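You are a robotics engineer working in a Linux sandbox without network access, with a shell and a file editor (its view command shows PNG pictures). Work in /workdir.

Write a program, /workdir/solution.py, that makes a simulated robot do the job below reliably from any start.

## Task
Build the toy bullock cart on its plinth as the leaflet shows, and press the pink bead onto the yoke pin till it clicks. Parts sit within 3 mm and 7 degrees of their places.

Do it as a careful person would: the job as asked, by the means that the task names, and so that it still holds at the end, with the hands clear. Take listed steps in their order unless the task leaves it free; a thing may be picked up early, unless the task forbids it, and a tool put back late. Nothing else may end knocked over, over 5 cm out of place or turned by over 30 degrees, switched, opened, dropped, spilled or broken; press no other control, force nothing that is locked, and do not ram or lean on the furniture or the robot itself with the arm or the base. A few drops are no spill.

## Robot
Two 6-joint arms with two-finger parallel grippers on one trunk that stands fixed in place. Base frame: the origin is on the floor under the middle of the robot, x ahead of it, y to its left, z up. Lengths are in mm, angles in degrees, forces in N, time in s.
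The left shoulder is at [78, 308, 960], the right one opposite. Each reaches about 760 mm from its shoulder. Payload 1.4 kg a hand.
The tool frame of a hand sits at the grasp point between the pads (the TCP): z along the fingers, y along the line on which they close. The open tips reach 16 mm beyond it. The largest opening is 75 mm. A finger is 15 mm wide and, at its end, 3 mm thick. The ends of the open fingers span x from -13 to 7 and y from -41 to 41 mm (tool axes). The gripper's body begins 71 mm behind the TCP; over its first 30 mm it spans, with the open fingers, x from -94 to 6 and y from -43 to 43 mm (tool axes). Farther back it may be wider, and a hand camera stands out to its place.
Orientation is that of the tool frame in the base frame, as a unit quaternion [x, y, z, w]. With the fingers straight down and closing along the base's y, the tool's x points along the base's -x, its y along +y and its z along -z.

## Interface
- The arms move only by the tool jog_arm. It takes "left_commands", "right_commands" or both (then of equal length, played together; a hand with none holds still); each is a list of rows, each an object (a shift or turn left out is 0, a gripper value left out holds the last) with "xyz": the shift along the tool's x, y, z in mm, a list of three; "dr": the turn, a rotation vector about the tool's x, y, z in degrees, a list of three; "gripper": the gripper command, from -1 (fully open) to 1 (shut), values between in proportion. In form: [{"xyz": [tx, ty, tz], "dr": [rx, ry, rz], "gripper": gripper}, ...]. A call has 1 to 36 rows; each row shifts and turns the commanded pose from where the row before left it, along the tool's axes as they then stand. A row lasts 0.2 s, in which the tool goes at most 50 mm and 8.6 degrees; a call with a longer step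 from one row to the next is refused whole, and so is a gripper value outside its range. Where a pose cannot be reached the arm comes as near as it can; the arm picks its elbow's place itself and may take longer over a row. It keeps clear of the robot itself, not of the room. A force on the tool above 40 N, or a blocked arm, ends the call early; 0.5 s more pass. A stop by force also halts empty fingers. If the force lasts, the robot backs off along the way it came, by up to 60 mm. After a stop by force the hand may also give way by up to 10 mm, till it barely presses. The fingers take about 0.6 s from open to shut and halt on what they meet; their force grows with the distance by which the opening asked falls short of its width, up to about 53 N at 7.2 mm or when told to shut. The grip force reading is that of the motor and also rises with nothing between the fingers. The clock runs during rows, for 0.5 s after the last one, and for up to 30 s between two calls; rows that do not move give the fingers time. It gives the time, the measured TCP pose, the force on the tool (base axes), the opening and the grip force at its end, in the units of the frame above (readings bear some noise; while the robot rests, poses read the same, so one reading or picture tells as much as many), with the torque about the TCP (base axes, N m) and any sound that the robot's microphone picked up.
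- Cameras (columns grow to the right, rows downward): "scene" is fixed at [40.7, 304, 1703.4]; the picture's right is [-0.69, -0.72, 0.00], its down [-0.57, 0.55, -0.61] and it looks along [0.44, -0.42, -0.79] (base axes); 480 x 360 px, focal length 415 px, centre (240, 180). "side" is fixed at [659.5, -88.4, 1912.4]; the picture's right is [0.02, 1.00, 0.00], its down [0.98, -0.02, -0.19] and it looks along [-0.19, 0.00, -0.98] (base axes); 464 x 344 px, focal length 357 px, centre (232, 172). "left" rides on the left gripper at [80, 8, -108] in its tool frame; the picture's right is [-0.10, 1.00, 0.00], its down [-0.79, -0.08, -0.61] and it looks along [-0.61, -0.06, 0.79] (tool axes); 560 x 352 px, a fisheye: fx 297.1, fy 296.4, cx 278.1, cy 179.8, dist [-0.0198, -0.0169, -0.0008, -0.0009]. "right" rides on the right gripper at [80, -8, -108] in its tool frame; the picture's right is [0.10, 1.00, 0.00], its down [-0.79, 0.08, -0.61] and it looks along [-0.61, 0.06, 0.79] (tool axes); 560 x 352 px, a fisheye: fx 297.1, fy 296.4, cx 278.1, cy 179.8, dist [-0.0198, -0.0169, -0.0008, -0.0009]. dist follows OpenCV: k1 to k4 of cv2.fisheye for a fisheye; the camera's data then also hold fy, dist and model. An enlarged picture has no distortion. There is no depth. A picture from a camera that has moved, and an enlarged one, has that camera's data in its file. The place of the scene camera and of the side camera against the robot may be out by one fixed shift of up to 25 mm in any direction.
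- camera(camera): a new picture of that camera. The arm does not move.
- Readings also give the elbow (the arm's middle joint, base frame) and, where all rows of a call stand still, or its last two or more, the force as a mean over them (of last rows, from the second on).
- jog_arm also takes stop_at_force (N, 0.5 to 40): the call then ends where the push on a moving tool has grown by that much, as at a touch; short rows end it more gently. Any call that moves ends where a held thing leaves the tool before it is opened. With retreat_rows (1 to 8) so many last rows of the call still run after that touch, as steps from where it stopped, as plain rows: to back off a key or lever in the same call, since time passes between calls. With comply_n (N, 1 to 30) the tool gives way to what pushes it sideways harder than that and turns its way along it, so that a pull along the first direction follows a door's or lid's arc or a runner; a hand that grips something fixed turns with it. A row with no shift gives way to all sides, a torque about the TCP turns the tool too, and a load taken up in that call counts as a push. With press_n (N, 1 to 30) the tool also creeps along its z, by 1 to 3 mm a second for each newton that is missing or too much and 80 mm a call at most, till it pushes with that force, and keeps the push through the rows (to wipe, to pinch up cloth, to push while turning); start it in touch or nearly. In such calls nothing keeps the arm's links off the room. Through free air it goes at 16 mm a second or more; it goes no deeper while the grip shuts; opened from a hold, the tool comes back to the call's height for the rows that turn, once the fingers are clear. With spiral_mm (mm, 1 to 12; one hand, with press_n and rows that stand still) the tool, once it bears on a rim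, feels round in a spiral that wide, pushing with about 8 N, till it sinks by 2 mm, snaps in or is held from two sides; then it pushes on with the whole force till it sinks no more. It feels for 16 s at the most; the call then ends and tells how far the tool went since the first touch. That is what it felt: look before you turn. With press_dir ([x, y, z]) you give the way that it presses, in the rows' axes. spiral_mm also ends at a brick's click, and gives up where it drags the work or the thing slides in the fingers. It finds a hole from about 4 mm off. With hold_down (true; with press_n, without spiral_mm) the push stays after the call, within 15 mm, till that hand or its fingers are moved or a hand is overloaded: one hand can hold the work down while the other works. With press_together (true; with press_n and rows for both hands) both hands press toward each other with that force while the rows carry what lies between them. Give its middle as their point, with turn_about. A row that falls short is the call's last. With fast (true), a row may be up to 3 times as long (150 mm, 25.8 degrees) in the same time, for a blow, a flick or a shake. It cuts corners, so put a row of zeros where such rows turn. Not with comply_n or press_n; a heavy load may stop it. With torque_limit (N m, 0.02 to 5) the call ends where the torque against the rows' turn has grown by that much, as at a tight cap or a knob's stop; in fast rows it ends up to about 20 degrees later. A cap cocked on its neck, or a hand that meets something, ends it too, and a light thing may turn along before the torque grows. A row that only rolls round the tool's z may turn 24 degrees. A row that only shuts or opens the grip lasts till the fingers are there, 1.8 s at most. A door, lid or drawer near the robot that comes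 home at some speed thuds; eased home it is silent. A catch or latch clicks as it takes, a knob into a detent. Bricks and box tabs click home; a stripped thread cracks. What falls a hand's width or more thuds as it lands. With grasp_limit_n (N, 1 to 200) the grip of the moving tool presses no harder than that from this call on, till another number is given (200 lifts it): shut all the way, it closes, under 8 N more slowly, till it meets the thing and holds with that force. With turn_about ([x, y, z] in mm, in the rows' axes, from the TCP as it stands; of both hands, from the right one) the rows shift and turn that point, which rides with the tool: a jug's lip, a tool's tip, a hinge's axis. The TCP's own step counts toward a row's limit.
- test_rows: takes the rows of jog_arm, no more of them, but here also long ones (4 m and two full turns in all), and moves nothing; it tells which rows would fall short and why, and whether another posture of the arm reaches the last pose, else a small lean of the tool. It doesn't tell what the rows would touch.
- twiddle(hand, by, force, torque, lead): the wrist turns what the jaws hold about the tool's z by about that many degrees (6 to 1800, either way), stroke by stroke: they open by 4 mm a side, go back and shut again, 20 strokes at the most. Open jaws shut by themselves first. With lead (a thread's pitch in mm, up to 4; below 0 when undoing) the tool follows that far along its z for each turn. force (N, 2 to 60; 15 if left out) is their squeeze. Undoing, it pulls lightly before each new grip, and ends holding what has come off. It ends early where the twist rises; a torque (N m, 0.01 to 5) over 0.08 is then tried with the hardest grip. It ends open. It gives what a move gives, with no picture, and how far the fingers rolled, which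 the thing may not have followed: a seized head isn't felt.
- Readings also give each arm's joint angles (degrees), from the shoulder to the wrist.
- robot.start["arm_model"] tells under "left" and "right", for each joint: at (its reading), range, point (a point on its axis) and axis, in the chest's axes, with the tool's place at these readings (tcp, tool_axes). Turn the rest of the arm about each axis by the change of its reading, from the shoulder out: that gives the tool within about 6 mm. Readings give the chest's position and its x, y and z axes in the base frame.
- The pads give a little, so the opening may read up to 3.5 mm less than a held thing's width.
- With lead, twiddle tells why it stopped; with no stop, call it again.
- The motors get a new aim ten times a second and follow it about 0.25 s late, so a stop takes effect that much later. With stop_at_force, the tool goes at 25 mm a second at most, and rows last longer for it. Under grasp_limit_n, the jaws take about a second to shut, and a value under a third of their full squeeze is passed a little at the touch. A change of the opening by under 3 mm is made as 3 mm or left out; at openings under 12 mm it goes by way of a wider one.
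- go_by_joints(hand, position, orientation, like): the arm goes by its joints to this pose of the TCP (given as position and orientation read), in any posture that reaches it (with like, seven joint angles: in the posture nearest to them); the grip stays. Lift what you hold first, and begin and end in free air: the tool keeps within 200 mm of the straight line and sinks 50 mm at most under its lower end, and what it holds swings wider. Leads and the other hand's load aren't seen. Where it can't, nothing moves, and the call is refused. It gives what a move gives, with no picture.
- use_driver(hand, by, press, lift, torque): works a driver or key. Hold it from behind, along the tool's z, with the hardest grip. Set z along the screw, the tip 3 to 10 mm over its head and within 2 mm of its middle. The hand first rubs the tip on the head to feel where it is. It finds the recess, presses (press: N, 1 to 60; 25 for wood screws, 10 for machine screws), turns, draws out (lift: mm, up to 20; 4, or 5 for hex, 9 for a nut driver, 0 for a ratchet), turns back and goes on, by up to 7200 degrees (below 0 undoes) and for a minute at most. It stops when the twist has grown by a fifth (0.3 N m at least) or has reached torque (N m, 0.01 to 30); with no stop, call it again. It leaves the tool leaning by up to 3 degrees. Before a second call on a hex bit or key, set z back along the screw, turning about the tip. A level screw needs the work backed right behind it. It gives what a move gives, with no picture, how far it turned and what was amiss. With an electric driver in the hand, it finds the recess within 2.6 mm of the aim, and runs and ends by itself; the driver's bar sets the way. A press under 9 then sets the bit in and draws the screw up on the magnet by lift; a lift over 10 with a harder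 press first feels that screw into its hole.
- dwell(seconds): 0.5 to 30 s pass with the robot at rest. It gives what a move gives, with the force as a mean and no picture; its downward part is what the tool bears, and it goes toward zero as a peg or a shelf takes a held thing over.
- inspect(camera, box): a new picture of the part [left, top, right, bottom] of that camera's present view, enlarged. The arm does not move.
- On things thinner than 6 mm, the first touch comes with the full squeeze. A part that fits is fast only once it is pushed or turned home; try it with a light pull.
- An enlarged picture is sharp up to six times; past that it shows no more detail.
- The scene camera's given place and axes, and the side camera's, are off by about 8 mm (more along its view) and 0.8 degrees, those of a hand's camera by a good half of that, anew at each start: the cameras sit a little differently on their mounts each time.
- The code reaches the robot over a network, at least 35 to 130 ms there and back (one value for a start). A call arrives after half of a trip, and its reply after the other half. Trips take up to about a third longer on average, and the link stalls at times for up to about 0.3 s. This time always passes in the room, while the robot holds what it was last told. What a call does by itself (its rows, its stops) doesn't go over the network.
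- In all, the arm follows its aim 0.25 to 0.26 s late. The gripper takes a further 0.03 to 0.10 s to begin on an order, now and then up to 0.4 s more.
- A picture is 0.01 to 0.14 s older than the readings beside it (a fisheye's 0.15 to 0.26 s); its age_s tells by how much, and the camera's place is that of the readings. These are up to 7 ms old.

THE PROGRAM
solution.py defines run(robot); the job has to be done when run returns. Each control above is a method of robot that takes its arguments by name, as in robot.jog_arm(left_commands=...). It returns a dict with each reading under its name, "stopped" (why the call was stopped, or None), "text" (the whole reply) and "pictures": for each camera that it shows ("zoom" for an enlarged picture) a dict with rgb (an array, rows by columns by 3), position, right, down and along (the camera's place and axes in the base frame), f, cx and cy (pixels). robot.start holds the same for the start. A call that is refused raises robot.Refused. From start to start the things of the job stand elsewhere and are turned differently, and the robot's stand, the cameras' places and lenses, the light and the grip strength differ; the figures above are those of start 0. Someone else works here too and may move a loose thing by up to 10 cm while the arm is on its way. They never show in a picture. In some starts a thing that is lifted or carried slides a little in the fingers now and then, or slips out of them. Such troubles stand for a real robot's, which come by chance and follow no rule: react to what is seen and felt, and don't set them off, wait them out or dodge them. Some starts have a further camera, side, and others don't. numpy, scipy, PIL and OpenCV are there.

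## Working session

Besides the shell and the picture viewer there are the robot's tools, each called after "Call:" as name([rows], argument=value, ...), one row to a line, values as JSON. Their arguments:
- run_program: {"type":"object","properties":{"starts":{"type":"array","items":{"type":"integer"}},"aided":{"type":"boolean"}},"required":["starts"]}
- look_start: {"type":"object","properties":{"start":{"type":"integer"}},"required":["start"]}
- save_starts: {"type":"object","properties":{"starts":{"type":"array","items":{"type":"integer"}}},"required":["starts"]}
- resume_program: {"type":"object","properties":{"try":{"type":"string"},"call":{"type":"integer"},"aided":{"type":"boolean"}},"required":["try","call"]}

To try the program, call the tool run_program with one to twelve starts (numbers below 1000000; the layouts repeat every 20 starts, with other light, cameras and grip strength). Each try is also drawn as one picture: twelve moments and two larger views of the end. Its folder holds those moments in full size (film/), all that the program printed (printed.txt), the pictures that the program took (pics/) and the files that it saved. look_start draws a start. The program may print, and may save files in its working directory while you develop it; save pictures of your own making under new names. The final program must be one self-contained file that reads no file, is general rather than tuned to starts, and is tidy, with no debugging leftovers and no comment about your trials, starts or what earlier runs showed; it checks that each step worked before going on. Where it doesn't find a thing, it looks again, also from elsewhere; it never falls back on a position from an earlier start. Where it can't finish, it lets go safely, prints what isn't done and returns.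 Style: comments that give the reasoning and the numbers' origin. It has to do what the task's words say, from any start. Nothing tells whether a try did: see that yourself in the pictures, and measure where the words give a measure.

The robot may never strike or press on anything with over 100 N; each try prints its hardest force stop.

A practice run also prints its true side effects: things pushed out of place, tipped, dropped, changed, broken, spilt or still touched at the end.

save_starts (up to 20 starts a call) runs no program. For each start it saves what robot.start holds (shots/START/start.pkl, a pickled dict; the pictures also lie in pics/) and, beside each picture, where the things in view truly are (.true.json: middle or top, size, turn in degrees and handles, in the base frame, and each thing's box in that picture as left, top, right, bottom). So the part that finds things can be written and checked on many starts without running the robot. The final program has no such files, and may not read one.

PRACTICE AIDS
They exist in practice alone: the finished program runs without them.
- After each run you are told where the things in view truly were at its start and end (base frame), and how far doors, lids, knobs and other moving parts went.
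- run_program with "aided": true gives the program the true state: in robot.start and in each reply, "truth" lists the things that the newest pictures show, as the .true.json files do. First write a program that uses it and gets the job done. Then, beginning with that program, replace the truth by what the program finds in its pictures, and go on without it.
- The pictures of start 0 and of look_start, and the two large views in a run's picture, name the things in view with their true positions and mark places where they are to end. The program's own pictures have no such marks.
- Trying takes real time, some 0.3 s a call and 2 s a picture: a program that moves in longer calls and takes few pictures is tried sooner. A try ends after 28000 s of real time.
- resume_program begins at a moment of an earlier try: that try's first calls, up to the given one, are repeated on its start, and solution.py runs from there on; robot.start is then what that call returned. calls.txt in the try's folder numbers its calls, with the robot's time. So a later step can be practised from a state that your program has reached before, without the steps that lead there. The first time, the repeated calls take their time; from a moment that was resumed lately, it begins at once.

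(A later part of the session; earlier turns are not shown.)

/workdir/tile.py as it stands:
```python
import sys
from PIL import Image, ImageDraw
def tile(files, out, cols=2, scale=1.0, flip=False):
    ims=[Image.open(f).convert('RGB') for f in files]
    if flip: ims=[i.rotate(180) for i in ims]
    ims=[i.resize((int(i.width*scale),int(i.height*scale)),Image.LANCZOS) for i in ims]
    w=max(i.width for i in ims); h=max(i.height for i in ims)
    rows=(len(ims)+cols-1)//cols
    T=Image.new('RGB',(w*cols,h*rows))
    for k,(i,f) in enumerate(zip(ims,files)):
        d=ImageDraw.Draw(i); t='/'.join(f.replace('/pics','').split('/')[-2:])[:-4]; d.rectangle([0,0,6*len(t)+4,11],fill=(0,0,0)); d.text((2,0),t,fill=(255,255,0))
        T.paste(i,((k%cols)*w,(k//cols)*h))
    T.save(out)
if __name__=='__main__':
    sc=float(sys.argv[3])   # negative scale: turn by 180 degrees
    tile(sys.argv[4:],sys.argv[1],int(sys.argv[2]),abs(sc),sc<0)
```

```bash
cd /workdir; grep -v "look\|trim\|find" runs/022_start1/log.txt | cut -c1-260 | head -56
```

```text
[20 52/88] plinth to [400. -50. 740.] -90 cost 2.7185229714129897
[22 56/97] pick plinth right cost 0.7 direct w 15.7 at [551. -48. 804.] z [ 0.45  0.23 -0.87] grasp [-19.   0.  64.] q [26. 56. 65. 28.  1. -2.]
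[28 67/118]   grasp error [-0.2 -0.   0.6] [-0.5  0.4  0.7]
[29 69/120]   width 14.8
[31 71/125]   in hand [-0.7  0.7  0.3] [-0.7 -0.5  0.5]
[37 80/139] CHECKPOINT 37 0
[37 80/141] pick bullock right cost 0.2 direct w 28.2 at [ 528. -454.  807.] z [ 0.22 -0.17 -0.96] grasp [-3.  1. 50.] q [-21.  46.  81.  36.  -3.  84.]
[49 102/164]   grasp error [ 0.6  0.4 -0.4] [1.3 0.9 0.2]
[50 104/166]   width 25.8
[52 106/171]   in hand [ 0.3  0.3 -0.5] [1.4 0.9 0.2]
[52 106/171] fit bullock at [ 349. -192.  746.] z [-0.28  0.12 -0.95] q [ 22.  38.  97.  57.  12. -71.]
[56 117/192]    miss [[1.52, 2.27, 16.52], [1.57, -0.23, 16.47]] [ 1.1 -0.   2.1] sd [0.13 0.25 0.34]
[63 125/205]    miss [[-2.53, 1.98, 12.52], [-2.53, 1.64, 13.23]] [2.4 0.6 0.3] sd [0.11 0.22 0.31]
[69 132/217]    miss [[-0.11, 2.69, 12.54], [-0.11, 3.08, 12.27]] [ 2.8 -0.2 -0.3] sd [0.1  0.24 0.31]
[73 136/224]    miss [[-0.91, 1.29, 11.86], [-0.91, 1.01, 12.34]] [2.6 0.4 0.2] sd [0.09 0.21 0.28]
[75 138/227]    drove [[0.34, -0.95, 9.31], [0.34, -1.07, 9.39]] [-2.2 -0.5  1.9]
[76 140/230]    pushed [[-1.43, 0.78, 0.78], [-1.43, 0.79, 0.68]] [-5.4 -1.4  1.5]
[77 140/232]    miss [[-1.7, -1.13, -1.8], [-1.7, -1.04, -1.66]] [ 0.2  0.1 -0.1] sd [0.15 0.26 0.32]
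[80 144/238]    miss [[-2.38, -2.05, -4.97], [-2.38, -2.45, -4.46]] [-0.2  0.4  0.3] sd [0.18 0.29 0.43]
[80 144/238] TROUBLE the bullock does not sit right
[82 148/243] pick bullock right cost 0.0 direct w 28.3 at [ 348. -188.  791.] z [-0.    0.11 -0.99] grasp [-3.  0. 51.] q [ 25.  26. 115.  37.   5. -66.]
[89 158/256]   grasp error [-0.4 -0.6 -1.1] [ 0.5  2.6 -1.9]
[90 159/257]   width 26.2
[92 161/262]   in hand [ 0.4 -0.1 -3.3] [ 2.4  2.6 -1.4]
[92 161/262] fit bullock at [ 426. -192.  746.] z [-0.04  0.15 -0.99] q [ 19.  41.  89.  49.  10. -69.]
[96 166/275]    miss [[-0.95, -0.49, 22.64], [-0.94, -0.13, 23.63]] [-0.8  0.8 -0.3] sd [0.2  0.21 0.26]
[100 170/282]    miss [[-2.35, 3.33, 17.42], [-2.33, 3.59, 19.1]] [-0.3  1.4 -0.2] sd [0.15 0.18 0.23]
[102 172/285]    miss [[-0.31, 1.52, 12.23], [-0.3, 1.58, 13.03]] [-0.8  0.7 -0.1] sd [0.14 0.18 0.28]
[103 174/287]    drove [[-0.1, 0.87, 9.92], [-0.1, 0.92, 10.57]] [-5.3 -1.2  3.1]
[104 175/290]    pushed [[-0.46, 0.56, 9.29], [-0.46, 1.09, 9.32]] [ 1.  -0.6 11.7]
[105 175/292]    miss [[-0.21, 0.17, 10.17], [-0.2, 0.98, 11.03]] [-0.1  0.7 -0.7] sd [2.25 1.67 0.41]
[106 192/321]    pressed [[-0.02, 0.09, 9.75], [0.0, 1.64, 10.35]] None t: [0.29, 0.11, 0.07] | right_grip_width: 26.2 | right_finger_force: 59.0 | right_joint angles: [20.3, 39.8, 0.0, 91.6, 47.0, 83.1, -70.5] | right_elbow: [237.0, -235.0, 1163.1] | right jo
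[107 192/323]    miss [[-1.75, 1.01, 10.28], [-1.74, 2.1, 11.06]] [ 1.4  0.6 -0.9] sd [0.23 0.27 0.31]
[109 194/330]    miss [[-1.92, 1.97, 10.8], [-1.92, 2.11, 10.96]] [-0.1  0.1 -0.1] sd [0.21 0.26 0.31]
[119 206/351]    miss [[-1.34, 1.34, 13.79], [-1.28, 1.19, 10.82]] [ 0.3 -2.5  0.1] sd [0.16 0.19 0.25]
[129 219/371]    miss [[-1.95, 0.55, 19.23], [-1.49, 0.22, 11.38]] [ 1.8 -6.6  0.4] sd [0.14 0.16 0.25]
[139 231/389]    miss [[-3.36, 0.89, 24.12], [-2.2, 0.8, 11.64]] [  3.6 -10.6   0.4] sd [0.13 0.15 0.28]
[149 246/408]    drove [[-8.47, 6.29, 28.37], [-4.98, 6.51, 6.85]] [-6.6 -0.1 16. ]
[150 250/414]    pushed [[-6.88, 11.06, 6.79], [-6.86, 11.82, 8.07]] [ 1.4  2.6 15. ]
[151 250/415]    miss [[-5.16, 8.21, 9.47], [-5.16, 8.5, 9.69]] [ 0.5  0.2 -0.2] sd [0.22 0.3  0.29]
[152 268/443]    pressed [[-7.06, 9.07, 9.37], [-7.04, 9.5, 10.72]] None nt: [0.11, 0.14, 0.04] | right_grip_width: 26.2 | right_finger_force: 58.7 | right_joint angles: [19.8, 39.3, 0.0, 92.3, 44.0, 81.5, -71.1] | right_elbow: [235.9, -236.0, 1163.8] | right 
[153 268/445]    miss [[-5.26, 9.64, 10.32], [-5.26, 10.17, 10.1]] [ 2.  -0.2 -0.4] sd [2.26 1.67 0.34]
[155 269/448]    miss [[-2.66, -0.34, 10.26], [-2.66, -0.44, 10.84]] [-0.   0.5  0.1] sd [0.18 0.23 0.28]
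[165 282/466]    miss [[3.78, -1.4, 14.0], [3.81, -3.42, 13.74]] [ 1.3 -0.2  1.7] sd [0.2  0.26 0.37]
[170 288/477]    miss [[-0.58, 0.67, 12.8], [-0.57, 0.29, 13.85]] [1.8 0.9 0.3] sd [0.2  0.26 0.36]
[172 290/481]    miss [[-0.4, 1.69, 12.86], [-0.39, 1.69, 13.78]] [ 2.   0.8 -0. ] sd [0.19 0.25 0.33]
[173 291/484]    drove [[0.1, -0.9, 9.61], [0.1, -0.85, 10.39]] [-3.  -0.8  5.7]
[174 293/486]    pushed [[-0.33, -0.63, 9.21], [-0.33, -0.65, 9.11]] [-5.4 -1.8  8.7]
[175 293/487]    miss [[2.43, -0.16, 13.46], [2.52, -0.12, 9.97]] [ 0.1 -2.9 -0. ] sd [2.26 1.66 0.4 ]
[176 310/512]    pressed [[0.3, -0.05, 13.09], [0.39, 0.37, 9.62]] None : [0.2, 0.08, -0.03] | right_grip_width: 26.2 | right_finger_force: 59.4 | right_joint angles: [19.7, 38.9, 0.0, 93.0, 44.7, 81.3, -69.9] | right_elbow: [234.8, -237.0, 1165.0] | right joi
[177 310/514]    miss [[0.74, -0.09, 11.53], [0.75, 0.48, 10.32]] [ 1.1 -1.  -0.5] sd [3.2  2.33 0.42]
[179 312/518]    miss [[6.4, -9.99, 11.55], [6.48, -6.72, 11.53]] [-0.9  0.  -2.8] sd [0.16 0.27 0.25]
[189 324/542]    miss [[4.46, -7.48, 10.36], [4.47, -6.96, 11.33]] [ 0.1  0.8 -0.4] sd [0.18 0.3  0.35]
[199 336/565]    miss [[-0.33, 0.54, 11.02], [-0.31, -0.88, 11.81]] [1.5 0.7 1.2] sd [0.12 0.2  0.22]
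[206 344/577]    miss [[-0.32, 2.08, 15.99], [-0.32, 2.24, 16.01]] [ 2.9  0.  -0.1] sd [0.11 0.18 0.21]
[210 349/585]    drove [[-0.05, -2.23, 9.44], [-0.05, -2.16, 9.21]] [-1.9 -1.   4.5]
```

```bash
cd /workdir && tail -n 1 runs/022_start1/log.txt runs/022_start3/log.txt; ls -la --time-style=full-iso runs/022_start1 runs/022_start3 | cut -c30-; sed -n '/^\[52 /,/^\[80 /p' runs/022_start1/log.txt | cut -c1-200; cd runs/022_start1/o; python /workdir/tile.py /workdir/v/out.png 3 0.6 0054.jpg 0056.jpg 0073.jpg 0077.jpg 0080.jpg 0105.jpg
```

```text
==> runs/022_start1/log.txt <==
[363 612/1069] FAILED Trouble('it was tried three times')

==> runs/022_start3/log.txt <==
[344 517/768] FAILED Trouble('it was tried three times')


 4096 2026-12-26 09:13:09.484611980 +0000 .
 4096 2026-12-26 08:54:19.284570672 +0000 ..
 7100 1970-01-01 00:00:00.000000000 +0000 calls.txt
 4096 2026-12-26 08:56:39.044575781 +0000 ck
 4096 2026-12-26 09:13:09.328611975 +0000 film
29133 1970-01-01 00:00:00.000000000 +0000 film.png
47838 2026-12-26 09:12:08.860609765 +0000 log.txt
 4096 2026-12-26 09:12:08.852609764 +0000 o
 4096 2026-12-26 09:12:08.285969369 +0000 pics
  164 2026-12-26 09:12:08.860609765 +0000 printed.txt
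01429 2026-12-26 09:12:08.308609744 +0000 replies.pkl
16846 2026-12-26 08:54:19.292132506 +0000 solution.py



  4096 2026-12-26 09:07:29.324599548 +0000 .
  4096 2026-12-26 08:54:19.284570672 +0000 ..
  6718 1970-01-01 00:00:00.000000000 +0000 calls.txt
  4096 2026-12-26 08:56:28.772575405 +0000 ck
  4096 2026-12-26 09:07:29.252599545 +0000 film
600507 1970-01-01 00:00:00.000000000 +0000 film.png
 46218 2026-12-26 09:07:04.532598642 +0000 log.txt
  4096 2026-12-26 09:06:59.672598464 +0000 o
 12288 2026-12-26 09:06:59.180439873 +0000 pics
   318 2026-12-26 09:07:04.532598642 +0000 printed.txt
318178 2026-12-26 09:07:04.528598641 +0000 replies.pkl
116846 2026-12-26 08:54:15.388377029 +0000 solution.py
[52 106/171]     look right tray 0.91 bullo 0.70 finge 0.81 finge 0.74
[52 106/171]   in hand [ 0.3  0.3 -0.5] [1.4 0.9 0.2]
[52 106/171] fit bullock at [ 349. -192.  746.] z [-0.28  0.12 -0.95] q [ 22.  38.  97.  57.  12. -71.]
[54 115/188]     look right tray 0.45 stake 0.80 bullo 0.75 plint 0.51 finge 0.82 finge 0.72
[56 117/192]     look right tray 0.49 bullo 0.71 plint 0.47 finge 0.80 finge 0.56
[56 117/192]    miss [[1.52, 2.27, 16.52], [1.57, -0.23, 16.47]] [ 1.1 -0.   2.1] sd [0.13 0.25 0.34]
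[56 117/192]       trim [[-2.3, 1.5, -6.5], [0.2, 1.6, -6.5]] [ 0.    0.    0.   -1.03  0.43  2.1 ] False
[57 119/194]       trim [[-4.8, -1.5, -4.6], [-4.2, -1.5, -4.7]] [0.   0.   0.   0.25 0.05 0.48] False
[58 120/196]       trim [[-3.4, -1.6, -5.3], [-3.6, -1.6, -5.4]] [ 0.    0.    0.    0.14 -0.06 -0.24] False
[59 122/197]       trim [[-4.2, -0.2, -5.6], [-3.8, -0.2, -5.3]] [0.   0.   0.   0.   0.33 0.38] False
[60 123/199]       trim [[-2.3, -1.7, -5.1], [-2.4, -1.7, -5.3]] [ 0.    0.    0.   -0.08 -0.18  0.  ] False
[61 124/201]       trim [[-5.1, -1.3, -4.7], [-5.3, -1.3, -4.9]] [0.   0.   0.   0.42 0.16 0.  ] False
[62 125/203]       trim [[-2.9, -1.2, -5.0], [-3.3, -1.2, -5.4]] [0. 0. 0. 0. 0. 0.] True
[63 125/205]     look right tray 0.65 bullo 0.71 plint 0.51 finge 0.81 finge 0.53
[63 125/205]    miss [[-2.53, 1.98, 12.52], [-2.53, 1.64, 13.23]] [2.4 0.6 0.3] sd [0.11 0.22 0.31]
[63 125/205]       trim [[-2.0, -2.5, -2.5], [-1.7, -2.5, -3.2]] [ 0.   -0.    0.    0.08 -0.45  0.36] False
[64 127/207]       trim [[-0.9, -0.3, -3.5], [-0.7, -0.3, -3.3]] [ 0.   -0.    0.   -0.25  0.    0.16] False
[65 128/209]       trim [[-2.0, -1.5, -3.8], [-2.1, -1.5, -3.7]] [ 0.   -0.    0.    0.   -0.16  0.07] False
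[66 130/211]       trim [[-2.2, -0.3, -4.1], [-2.4, -0.3, -3.7]] [ 0.   -0.    0.    0.    0.14 -0.15] False
[67 131/213]       trim [[-1.9, -1.4, -3.9], [-2.1, -1.4, -3.9]] [ 0.   -0.    0.    0.   -0.16 -0.07] False
[68 132/215]       trim [[-2.5, -0.8, -4.0], [-2.4, -0.8, -3.8]] [ 0. -0.  0.  0.  0.  0.] True
[69 132/217]     look right tray 0.68 bullo 0.71 plint 0.42 finge 0.83 finge 0.52
[69 132/217]    miss [[-0.11, 2.69, 12.54], [-0.11, 3.08, 12.27]] [ 2.8 -0.2 -0.3] sd [0.1  0.24 0.31]
[69 132/217]       trim [[-2.7, -0.1, -2.5], [-3.1, -0.1, -2.3]] [ 0.   -0.    0.    0.29  0.26 -0.4 ] False
[70 133/219]       trim [[-2.0, -0.4, -2.5], [-2.2, -0.4, -2.6]] [ 0.   -0.    0.    0.09  0.11  0.  ] False
[71 135/221]       trim [[-1.4, -1.1, -2.6], [-1.3, -1.1, -2.8]] [ 0.   -0.    0.    0.   -0.14  0.  ] False
[72 136/222]       trim [[-1.7, -0.2, -2.7], [-1.7, -0.2, -2.8]] [ 0. -0.  0.  0.  0.  0.] True
[73 136/224]     look right tray 0.67 bullo 0.71 plint 0.52 finge 0.83 finge 0.54
[73 136/224]    miss [[-0.91, 1.29, 11.86], [-0.91, 1.01, 12.34]] [2.6 0.4 0.2] sd [0.09 0.21 0.28]
[73 136/224]       trim [[-1.3, -0.9, -1.9], [-1.0, -0.9, -2.3]] [ 0.   -0.    0.    0.   -0.11  0.14] False
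[74 137/226]       trim [[-1.3, -0.5, -2.0], [-1.1, -0.5, -2.3]] [ 0. -0.  0.  0.  0.  0.] True
[75 138/227]    drove [[0.34, -0.95, 9.31], [0.34, -1.07, 9.39]] [-2.2 -0.5  1.9]
[76 140/230]    pushed [[-1.43, 0.78, 0.78], [-1.43, 0.79, 0.68]] [-5.4 -1.4  1.5]
[77 140/232]     look right tray 0.47 bullo 0.70 plint 0.58 finge 0.84 finge 0.54
[77 140/232]    miss [[-1.7, -1.13, -1.8], [-1.7, -1.04, -1.66]] [ 0.2  0.1 -0.1] sd [0.15 0.26 0.32]
[80 144/238]     look right tray 0.52 bullo 0.74 plint 0.51 finge 0.87 finge 0.71
```

View /workdir/v/out.png

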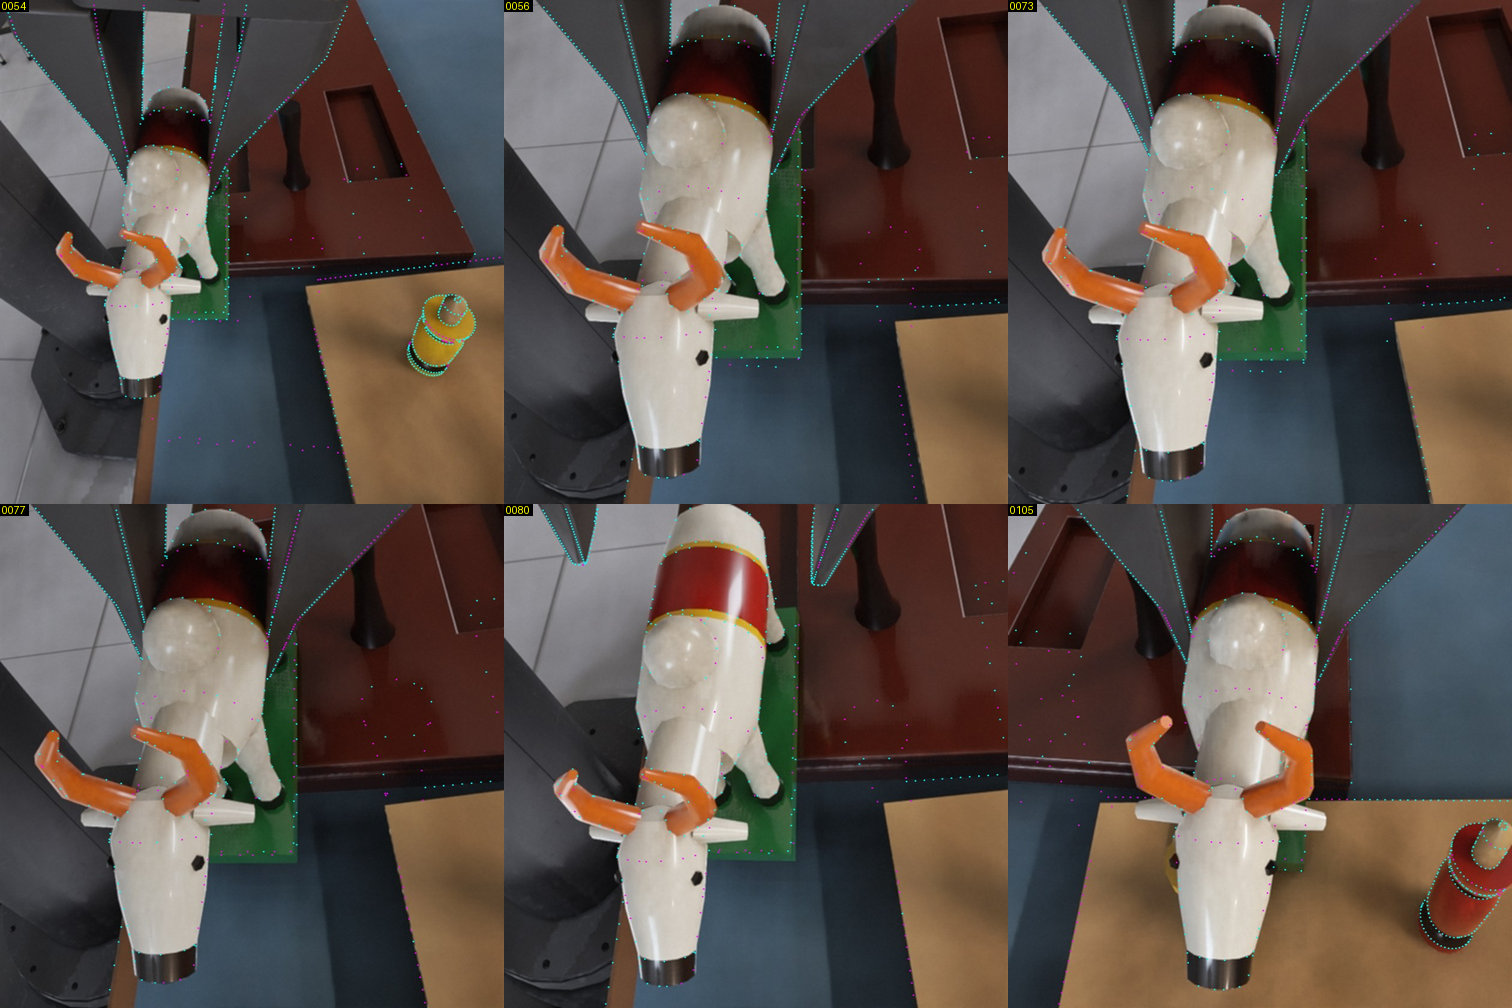

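```bash
cd /workdir && sed -n '/^\[20 /,/^\[37 /p' runs/022_start1/log.txt | grep -v trim | cut -c1-200; sed -n '/^\[3[0-9] /,/^\[7[0-9] /p' runs/022_start3/log.txt | grep -v trim | cut -c1-200 | head -40;  python /workdir/tile.py /workdir/v/out.png 3 0.6 runs/022_start1/o/00{24,31,33,37}.jpg $(ls runs/022_start3/o/00[4-5]*.jpg | head -5)
```

```text
[20 52/87]     look right tray 0.90 linch 0.05 finge 0.85
[20 52/88]     find linchpin True (array([524., 113., 748.]), array([ 0.99,  0.03, -0.15])) ['514 0.64 117', '509 0.63 97']
[20 52/88] plinth to [400. -50. 740.] -90 cost 2.7185229714129897
[22 56/95]     look right tray 0.86 bed 0.85 tray 0.63 stake 0.76 stake 0.80 stake 0.78 stake 0.79 stake 0.74 rail 0.48 yoke 0.62 plint 0.82 leafl 0.87 drive 0.83 linch 0.29 finge 0.89 finge 0.82
[22 56/96]     find plinth True (array([533., -51., 777.]), array([0., 0., 1.])) ['95009 0.78 45281', '94720 0.68 29689']
[22 56/97] pick plinth right cost 0.7 direct w 15.7 at [551. -48. 804.] z [ 0.45  0.23 -0.87] grasp [-19.   0.  64.] q [26. 56. 65. 28.  1. -2.]
[24 62/109]     look right tray 0.78 bed 0.73 wheel 0.73 wheel 0.81 leafl 0.81 bead 0.80 linch 0.12 plint 0.74 finge 0.70 finge 0.76
[26 64/113]     look right tray 0.81 bed 0.75 wheel 0.81 wheel 0.74 leafl 0.83 bead 0.69 linch 0.13 plint 0.77 finge 0.70 finge 0.80
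[28 67/118]   grasp error [-0.2 -0.   0.6] [-0.5  0.4  0.7]
[29 69/120]   width 14.8
[31 71/125]     look right tray 0.82 bed 0.75 wheel 0.79 wheel 0.77 leafl 0.87 bead 0.77 linch 0.15 plint 0.73 finge 0.67 finge 0.70
[31 71/125]   in hand [-0.7  0.7  0.3] [-0.7 -0.5  0.5]
[33 75/132]     look right tray 0.76 bed 0.67 wheel 0.68 wheel 0.70 leafl 0.81 linch 0.53 plint 0.81 finge 0.81 finge 0.77
[37 80/138]     look right tray 0.76 bed 0.70 wheel 0.67 leafl 0.83 linch 0.51 plint 0.87 finge 0.80 finge 0.81
[30 73/95]     look right tray 0.68 bed 0.72 wheel 0.75 leafl 0.85 plint 0.77 finge 0.70 finge 0.76
[32 76/98]     look right tray 0.67 bed 0.75 wheel 0.66 wheel 0.78 leafl 0.86 plint 0.76 finge 0.78 finge 0.76
[35 79/102]     look right tray 0.70 bed 0.76 wheel 0.72 wheel 0.77 leafl 0.85 plint 0.74 finge 0.77 finge 0.77
[42 89/110]   grasp error [-0.3  0.2  0.1] [ 1.3  1.3 -0.5]
[43 90/112]   width 15.0
[45 92/117]     look right tray 0.74 bed 0.77 wheel 0.72 wheel 0.80 leafl 0.85 plint 0.66 finge 0.73 finge 0.68
[45 92/117]   in hand [-2.6 -0.2 -3.1] [-0.3 -2.  -3.6]
[46 95/120] TROUBLE the right arm was stopped on its way: stopped in row 7 (right hand): the held thing left the tool; the commanded pose is now the measured one
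[48 98/126]     look right tray 0.76 bed 0.75 wheel 0.72 wheel 0.76 leafl 0.79 bead 0.81 plint 0.28 finge 0.69 finge 0.72
[52 104/132]     look right tray 0.77 bed 0.75 wheel 0.76 wheel 0.76 leafl 0.83 plint 0.16 finge 0.78 finge 0.80
[52 104/133]     find plinth True (array([ 495., -121.,  777.]), array([0., 0., 1.])) ['78798 0.77 35849', '77213 0.45 6319']
[52 104/133] CHECKPOINT 52 0
[52 104/137] pick bullock right cost 0.0 direct w 28.2 at [ 507. -433.  807.] z [ 0.03  0.11 -0.99] grasp [-12.   0.  51.] q [-13.  49.  73.  57.   4. -99.]
[54 113/146]     look right tray 0.78 stake 0.85 stake 0.86 stake 0.84 rail 0.77 rail 0.67 yoke 0.70 bullo 0.72 bullo 0.76 plint 0.68 finge 0.87 finge 0.80
[56 116/150]     look right tray 0.68 stake 0.85 stake 0.90 stake 0.87 rail 0.73 rail 0.52 yoke 0.81 bullo 0.54 bullo 0.72 finge 0.86 finge 0.81
[58 119/152]   grasp error [-0.4 -0.  -0.1] [-0.7  0.4  0.4]
[59 120/154]   width 26.4
[61 122/159]     look right tray 0.79 stake 0.83 stake 0.84 stake 0.86 rail 0.75 rail 0.84 yoke 0.73 bullo 0.65 bullo 0.72 plint 0.70 finge 0.80 finge 0.62
[61 122/159]   in hand [ 0.8  0.1 -1.1] [-0.6  0.4  0.7]
[61 122/159] fit bullock at [ 421. -108.  746.] z [ 0.11  0.03 -0.99] q [28. 49. 77. 50. -3.  7.]
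[63 127/168]     look right tray 0.71 wheel 0.79 leafl 0.83 bullo 0.72 plint 0.73 finge 0.77 finge 0.73
[66 134/179]     look right bullo 0.63 plint 0.75 finge 0.73 finge 0.50
[66 134/179]    miss [[-0.56, 2.77, 19.15], [-0.56, 2.87, 19.67]] [ 0.4  0.4 -0.1] sd [0.3  0.22 0.35]
[67 134/182]     look left tray 0.77 stake 0.82 stake 0.79 stake 0.83 stake 0.84 stake 0.83 stake 0.84 rail 0.74 yoke 0.63 bullo 0.79 bullo 0.64 drive 0.77 plint 0.75 finge 0.84 finge 0.66 finge 0.61
[67 134/182]    miss [[-0.17, 2.82, 18.24], [-0.17, 2.53, 18.02]] [ 0.7 -0.2  0.2] sd [0.14 0.16 0.1 ]
```

View /workdir/v/out.png

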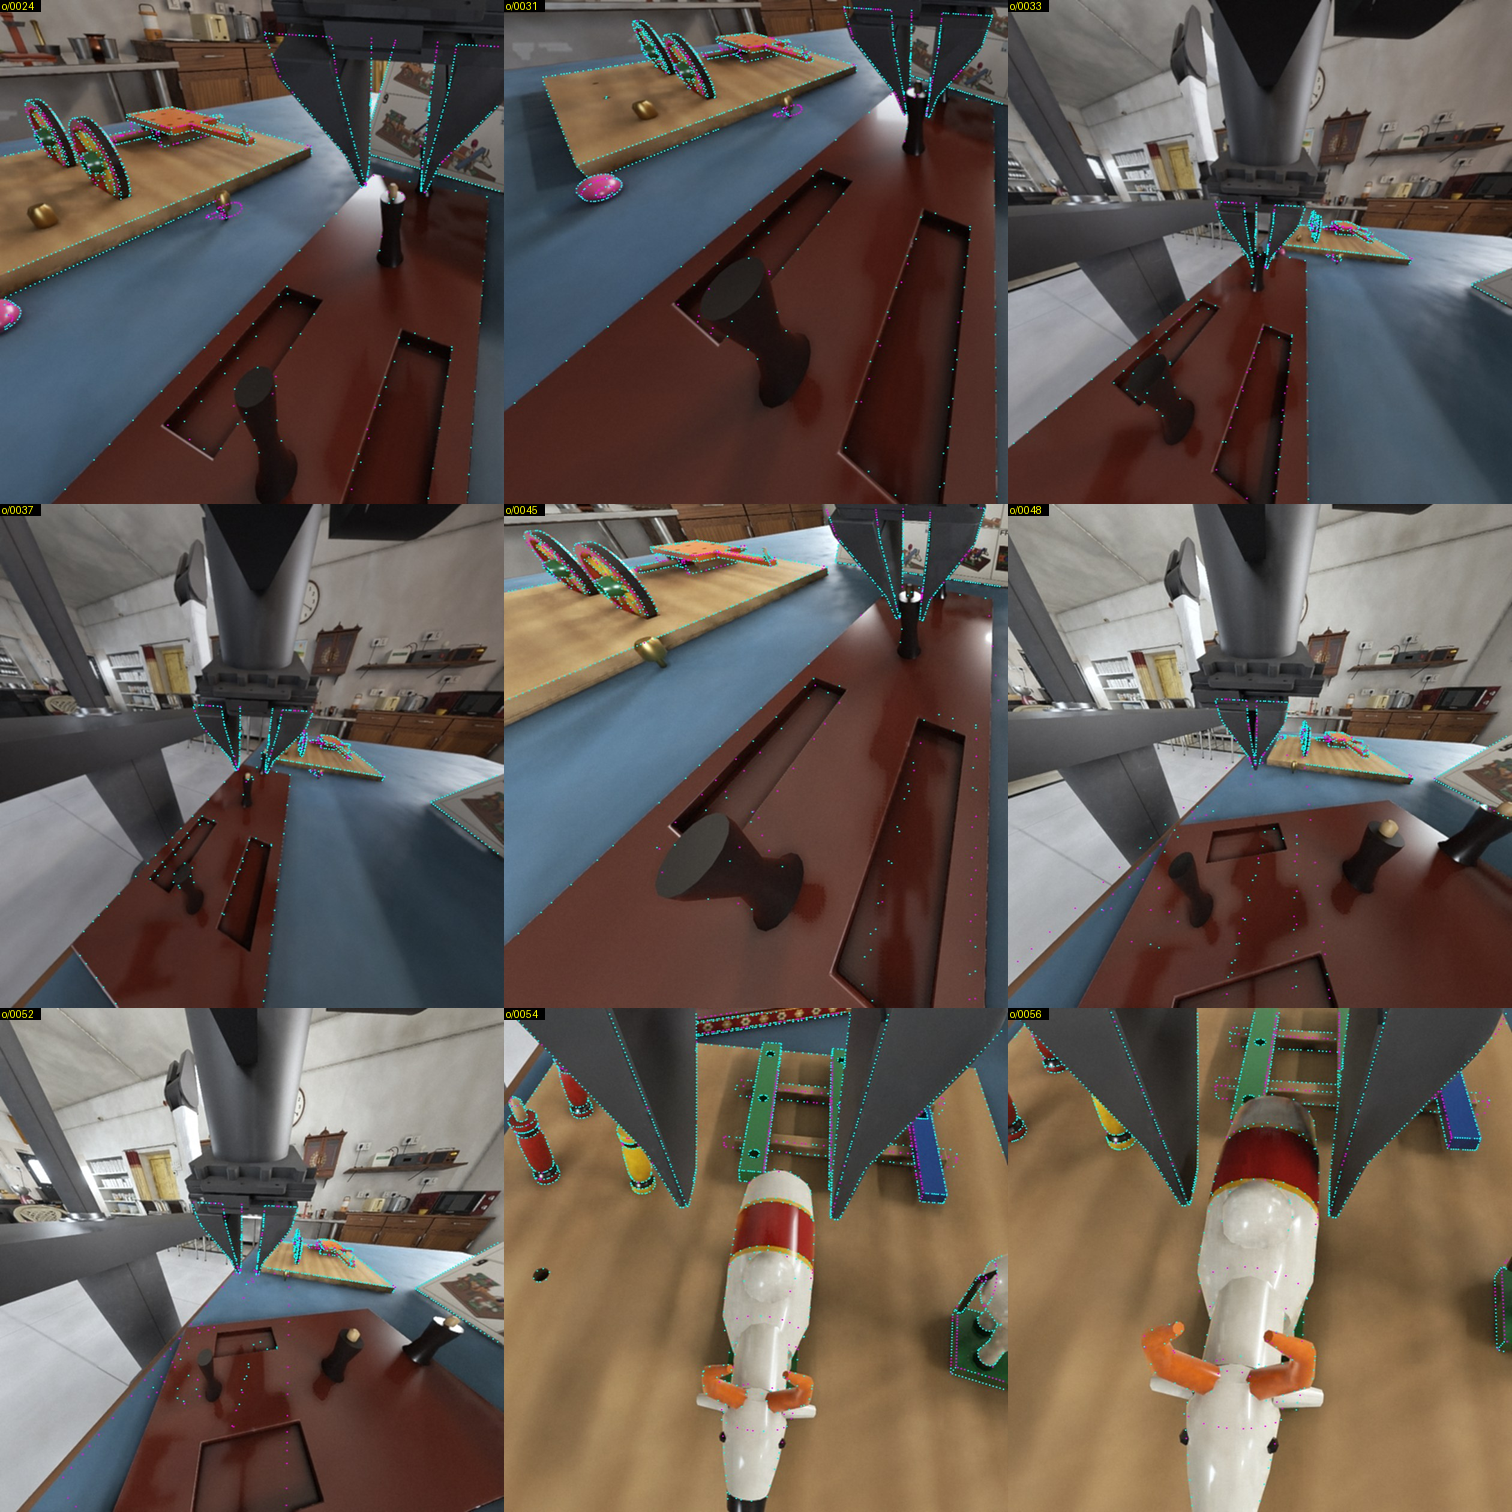

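```bash
cd /workdir && sed -n '/^\[66 /,/^\[157 /p' runs/022_start3/log.txt | grep -v "look\|find" | cut -c1-170 | sed 's/   */ /g' | head -90
```

```text
[66 134/179] miss [[-0.56, 2.77, 19.15], [-0.56, 2.87, 19.67]] [ 0.4 0.4 -0.1] sd [0.3 0.22 0.35]
[67 134/182] miss [[-0.17, 2.82, 18.24], [-0.17, 2.53, 18.02]] [ 0.7 -0.2 0.2] sd [0.14 0.16 0.1 ]
[67 134/182] trim [[-1.3, 2.5, -8.2], [-1.2, 2.2, -8.0]] [ 0. 0. 0. -0.73 0.63 0.31] False
[68 137/186] trim [[-3.7, 0.0, -6.6], [-3.7, -0.0, -7.2]] [0. 0. 0. 0. 0.44 0.11] False
[69 138/187] trim [[-2.2, -1.8, -6.7], [-2.3, -1.6, -7.2]] [ 0. 0. 0. -0.12 -0.07 -0.14] False
[70 139/189] trim [[-4.3, -2.2, -6.3], [-4.3, -2.2, -7.2]] [ 0. -1.36 3.04 -2.42 0. 0. ] False
[71 141/190] trim [[1.3, 0.6, -0.3], [1.2, 0.7, -1.2]] [ 0. -0.5 0. -0.33 0. 0. ] False
[72 142/192] trim [[-3.6, -2.0, -4.1], [-3.6, -1.8, -6.6]] [0. 0. 0. 0.26 0. 0. ] False
[73 143/194] trim [[-1.7, -1.0, -4.5], [-1.8, -0.8, -6.5]] [ 0. 0. 0. -0.14 0. 0. ] False
[74 145/196] trim [[-2.2, -1.2, -4.4], [-2.2, -1.1, -6.6]] [0. 0. 0. 0. 0. 0.] True
[75 145/197] miss [[-2.46, 0.5, 15.78], [-2.44, 0.84, 17.13]] [-0.1 1.1 -0.3] sd [0.22 0.16 0.28]
[76 145/199] miss [[-2.87, 0.48, 16.24], [-2.84, 1.24, 17.94]] [-0.3 1.4 -0.6] sd [0.12 0.13 0.09]
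[76 145/199] trim [[-2.8, -0.7, -6.2], [-3.1, -0.0, -7.9]] [ 0. 0. 0. -0.14 0.46 -0.58] False
[77 147/201] trim [[-2.8, -0.6, -6.2], [-2.7, -0.7, -7.9]] [ 0. 0. 0. -0.14 0.15 0.12] False
[78 148/203] trim [[-3.4, -2.6, -6.0], [-3.5, -2.5, -7.9]] [ 0. 0. 0. 0.16 -0.17 0. ] False
[79 150/205] trim [[-2.8, -0.6, -6.2], [-2.8, -0.5, -7.9]] [ 0. 0. 0. -0.15 0.23 0. ] False
[80 151/206] trim [[-4.2, -2.3, -5.8], [-4.2, -2.1, -8.0]] [ 0. -0.53 1.64 -1.24 0. 0. ] False
[81 152/208] trim [[0.6, 0.2, -3.0], [0.6, 0.4, -4.9]] [ 0. -0. 0. -0.5 0. 0. ] False
[82 153/210] trim [[-1.2, -0.8, -2.5], [-1.2, -0.5, -4.9]] [ 0. -0. 0. -0.1 0. 0. ] False
[83 155/211] trim [[-0.8, -1.4, -2.5], [-0.9, -1.2, -4.9]] [ 0. -0. 0. -0.1 -0.17 -0.11] False
[84 156/214] trim [[-1.6, -0.9, -2.4], [-1.5, -1.1, -5.0]] [ 0. -0. 0. 0. 0. 0.] True
[85 156/215] miss [[-1.54, 0.65, 12.28], [-1.5, 0.17, 14.44]] [-0.4 1.8 0.4] sd [0.19 0.14 0.27]
[86 156/218] miss [[-1.87, 0.63, 12.51], [-1.83, 0.35, 14.77]] [-0.6 1.9 0.2] sd [0.11 0.11 0.1 ]
[86 156/218] trim [[-2.0, -0.2, -2.5], [-1.8, -0.4, -4.8]] [ 0. -0. 0. 0. 0.1 0.25] False
[87 158/220] trim [[-1.9, -0.4, -2.5], [-2.0, -0.2, -4.8]] [ 0. -0. 0. 0. 0.21 -0.12] False
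[88 159/223] trim [[-1.4, -1.2, -2.5], [-1.4, -1.2, -4.7]] [ 0. -0. 0. 0. 0. 0.] True
[89 159/224] miss [[-1.74, -1.18, 12.09], [-1.7, -1.41, 14.32]] [-0.9 1.9 0.2] sd [0.18 0.12 0.25]
[90 159/226] miss [[-1.82, -1.18, 12.21], [-1.78, -1.35, 14.36]] [-1. 1.8 0.2] sd [0.11 0.1 0.1 ]
[90 159/226] trim [[-1.2, -1.8, -2.2], [-1.1, -2.0, -4.4]] [ 0. -0. 0. 0.05 -0.3 0. ] False
[91 161/228] trim [[-1.9, -0.5, -2.2], [-1.8, -0.6, -4.4]] [ 0. -0. 0. 0.05 0.07 0.11] False
[92 163/230] trim [[-0.5, -0.8, -2.4], [-0.5, -0.9, -4.3]] [ 0. -0. 0. -0.15 -0.13 0. ] False
[93 164/232] trim [[-1.9, -0.5, -2.1], [-1.8, -0.6, -4.4]] [ 0. -0. 0. 0.05 0.06 0.11] False
[94 165/233] trim [[-1.9, -0.5, -2.1], [-1.8, -0.6, -4.4]] [ 0. -0. 0. 0.05 0.06 0.11] False
[95 166/236] trim [[-1.6, -1.0, -2.2], [-1.6, -1.0, -4.4]] [ 0. -0. 0. 0. 0. 0.] True
[96 168/238] drove [[0.31, -0.96, 8.33], [0.32, -0.96, 9.86]] [-0.7 -0.6 2.4]
[97 169/240] pushed [[1.34, 0.25, 4.63], [1.34, 0.29, 4.59]] [-5.9 -3.4 2.4]
[98 169/242] miss [[0.75, 0.52, 5.38], [0.76, 0.46, 6.8]] [-0.2 1.2 0. ] sd [0.37 0.25 0.38]
[99 169/245] miss [[1.87, 0.61, 6.94], [1.88, 0.48, 8.08]] [0.1 1. 0.1] sd [0.19 0.17 0.14]
[100 188/275] pressed [[-2.14, -0.48, 0.85], [-1.81, -0.31, 7.5]] None ent: [0.04, -0.1, 0.12] | right_grip_width: 26.4 | right_finger_force: 54.3 | right_joint angles
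[101 188/277] miss [[-1.7, -0.01, 1.59], [-1.68, 0.36, 3.3]] [-0.7 1.4 -0.3] sd [0.3 0.23 0.32]
[102 188/279] miss [[-1.73, 0.04, 1.59], [-1.71, 0.41, 3.31]] [-0.7 1.5 -0.3] sd [0.3 0.23 0.32]
[105 192/285] miss [[0.4, 0.44, 4.49], [0.41, 0.89, 4.61]] [ 0.5 0.1 -0.4] sd [0.32 0.22 0.34]
[106 192/287] miss [[0.75, 0.45, 4.61], [0.75, 0.82, 4.27]] [ 0.5 -0.3 -0.3] sd [0.31 0.2 0.33]
[106 192/287] TROUBLE the bullock does not sit right
[110 200/299] pick bullock right cost 0.0 direct w 28.3 at [ 424. -113. 801.] z [ 0.09 0.03 -1. ] grasp [-3. 0. 51.] q [27. 46. 80. 49. -2. 7.]
[114 207/306] trim [[5.6, 3.3, 3.3]] [ 0. 0. -0.97 -0.15 0. 0.48] False
[115 209/308] trim [[2.7, 1.1, 1.4]] [ 0. 0. -0.4 -0.14 0. -0.36] False
[116 210/310] trim [[-0.4, 0.7, 0.5]] [0. 0. 0. 0. 0. 0.] True
[117 210/311] trim [[-1.4, 0.2, 1.2]] [ 0. 0. -0.25 0.63 0.3 0. ] False
[118 212/313] trim [[1.0, 0.8, 0.5]] [ 0. 0. -0.16 -0.07 0. 0.27] False
[119 213/314] trim [[-2.2, -1.5, -1.5]] [ 0. 0. 0.44 0. 0. -0.36] False
[120 215/315] trim [[1.9, 1.2, 1.4]] [ 0. 0. -0.37 0. 0. 0.27] False
[121 216/316] trim [[-1.5, -1.1, -1.1]] [ 0. 0. 0.31 0. 0. -0.35] False
[122 217/317] trim [[0.9, 0.5, 0.3]] [0. 0. 0. 0. 0. 0.] True
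[122 217/317] grasp error [-1. 0.1 -0.2] [-0.7 -0.7 0.5]
[123 219/319] width 26.4
[125 221/323] in hand [-0.8 0.1 -0.8] [-2.3 -0.6 -0. ]
[125 221/323] fit bullock at [ 450. -184. 746.] z [ 0.09 -0. -1. ] q [18. 47. 81. 48. -3. -3.]
[130 229/337] miss [[1.01, 0.46, 19.74], [1.01, 0.44, 19.12]] [-0.2 -0.5 0. ] sd [0.23 0.21 0.26]
[131 229/340] miss [[0.82, 0.19, 18.86], [0.82, 0.14, 18.27]] [-0.1 -0.5 0. ] sd [0.12 0.17 0.11]
[131 229/340] trim [[0.6, 0.5, -8.9], [0.6, 0.4, -8.3]] [ 0. 0.59 0. -0.92 0.07 0. ] False
[132 232/343] trim [[0.5, 0.7, -3.8], [0.5, 0.8, -3.0]] [ 0. -0. 0. -0.45 0.15 0. ] False
[133 233/344] trim [[-1.9, 0.6, -2.9], [-2.0, 0.7, -2.6]] [ 0. -0. 0. 0.06 0.34 0. ] False
[134 234/347] trim [[-0.6, -0.2, -3.0], [-0.6, -0.0, -2.5]] [ 0. -0. 0. -0.15 0.06 -0.13] False
[135 236/349] trim [[-0.9, -0.9, -2.9], [-0.9, -0.9, -2.5]] [ 0. -0. 0. -0.05 -0.15 0. ] False
[136 237/351] trim [[-1.0, -0.5, -2.9], [-1.0, -0.5, -2.6]] [ 0. -0. 0. 0. 0. 0.] True
[137 237/352] miss [[-1.63, -0.59, 13.64], [-1.63, -0.84, 13.53]] [-0.5 -0.1 0.2] sd [0.17 0.14 0.18]
[138 237/355] miss [[-1.62, -0.83, 12.7], [-1.62, -1.04, 12.25]] [-0.6 -0.4 0.2] sd [0.11 0.13 0.1 ]
[138 237/355] trim [[-1.2, -1.4, -2.7], [-1.1, -1.6, -2.2]] [ 0. -0. 0. 0.05 -0.32 0.16] False
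[139 239/357] trim [[-1.2, -1.2, -2.7], [-1.2, -1.3, -2.3]] [ 0. -0. 0. 0.05 -0.21 0. ] False
[140 240/359] trim [[-1.3, -1.2, -2.7], [-1.2, -1.3, -2.3]] [ 0. -0. 0. 0.05 -0.23 0.13] False
[141 242/361] trim [[-1.5, -0.4, -2.8], [-1.5, -0.3, -2.3]] [ 0. -0. 0. 0. 0. 0.] True
[142 242/362] miss [[-1.28, 0.98, 13.55], [-1.27, 1.1, 13.15]] [ 0. -0.3 -0.1] sd [0.14 0.12 0.17]
[143 242/365] miss [[-1.28, 0.79, 12.59], [-1.27, 0.94, 11.81]] [-0.1 -0.7 -0.1] sd [0.1 0.11 0.1 ]
[143 242/365] trim [[-1.5, 0.2, -2.6], [-1.6, 0.3, -1.8]] [ 0. -0. 0. 0.05 0.2 0. ] False
[144 244/367] trim [[-0.6, -0.7, -2.6], [-0.7, -0.6, -1.7]] [ 0. -0. 0. -0.05 -0.07 -0.1 ] False
[145 245/368] trim [[-1.3, 0.2, -3.3], [-1.4, 0.4, -2.6]] [ 0. -0. 0. -0.05 0.2 0. ] False
[146 246/370] trim [[-1.1, -0.5, -3.3], [-1.1, -0.3, -2.5]] [ 0. -0. 0. 0. 0. 0.] True
[147 246/372] miss [[-0.91, 0.02, 13.28], [-0.9, 0.03, 12.53]] [-0.3 -0.6 -0. ] sd [0.14 0.11 0.17]
[148 246/374] miss [[-0.89, -0.11, 12.42], [-0.88, -0.09, 11.33]] [-0.5 -0.9 -0. ] sd [0.1 0.1 0.1]
[148 246/374] trim [[-0.8, -0.5, -2.4], [-0.8, -0.4, -1.3]] [ 0. -0. 0. 0. 0. 0.] True
[149 249/376] drove [[-1.08, -0.47, 11.66], [-1.07, -0.46, 10.58]] [ 1.4 -0.4 1.6]
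[150 250/378] pushed [[0.48, -0.5, 2.57], [0.48, -0.38, 2.35]] [6. 1.8 4. ]
[151 250/380] miss [[0.61, -0.07, 4.5], [0.62, 0.34, 5.03]] [-0. 0.4 -0.3] sd [0.24 0.22 0.28]
[152 250/382] miss [[1.18, -0.62, 3.5], [1.18, -0.18, 2.74]] [-0.7 -0.6 -0.4] sd [0.14 0.17 0.14]
[155 255/387] miss [[1.94, -0.09, 5.12], [1.96, 0.31, 3.75]] [-0.4 -1.1 -0.3] sd [0.34 0.25 0.48]
[156 255/389] miss [[-0.07, -0.47, 2.67], [-0.06, -0.05, 2.67]] [ 0. 0. -0.4] sd [0.16 0.17 0.15]
[156 255/389] TROUBLE the bullock does not sit right
[160 263/399] pick bullock right cost 0.0 direct w 28.3 at [ 454. -185. 799.] z [ 0.09 0.04 -1. ] grasp [-3. 0. 51.] q [18. 46. 80. 48. -1. -3.]
[164 271/408] trim [[1.1, -0.2, -2.8]] [ 0. 0.37 0. -0.47 0. -0.62] False
```

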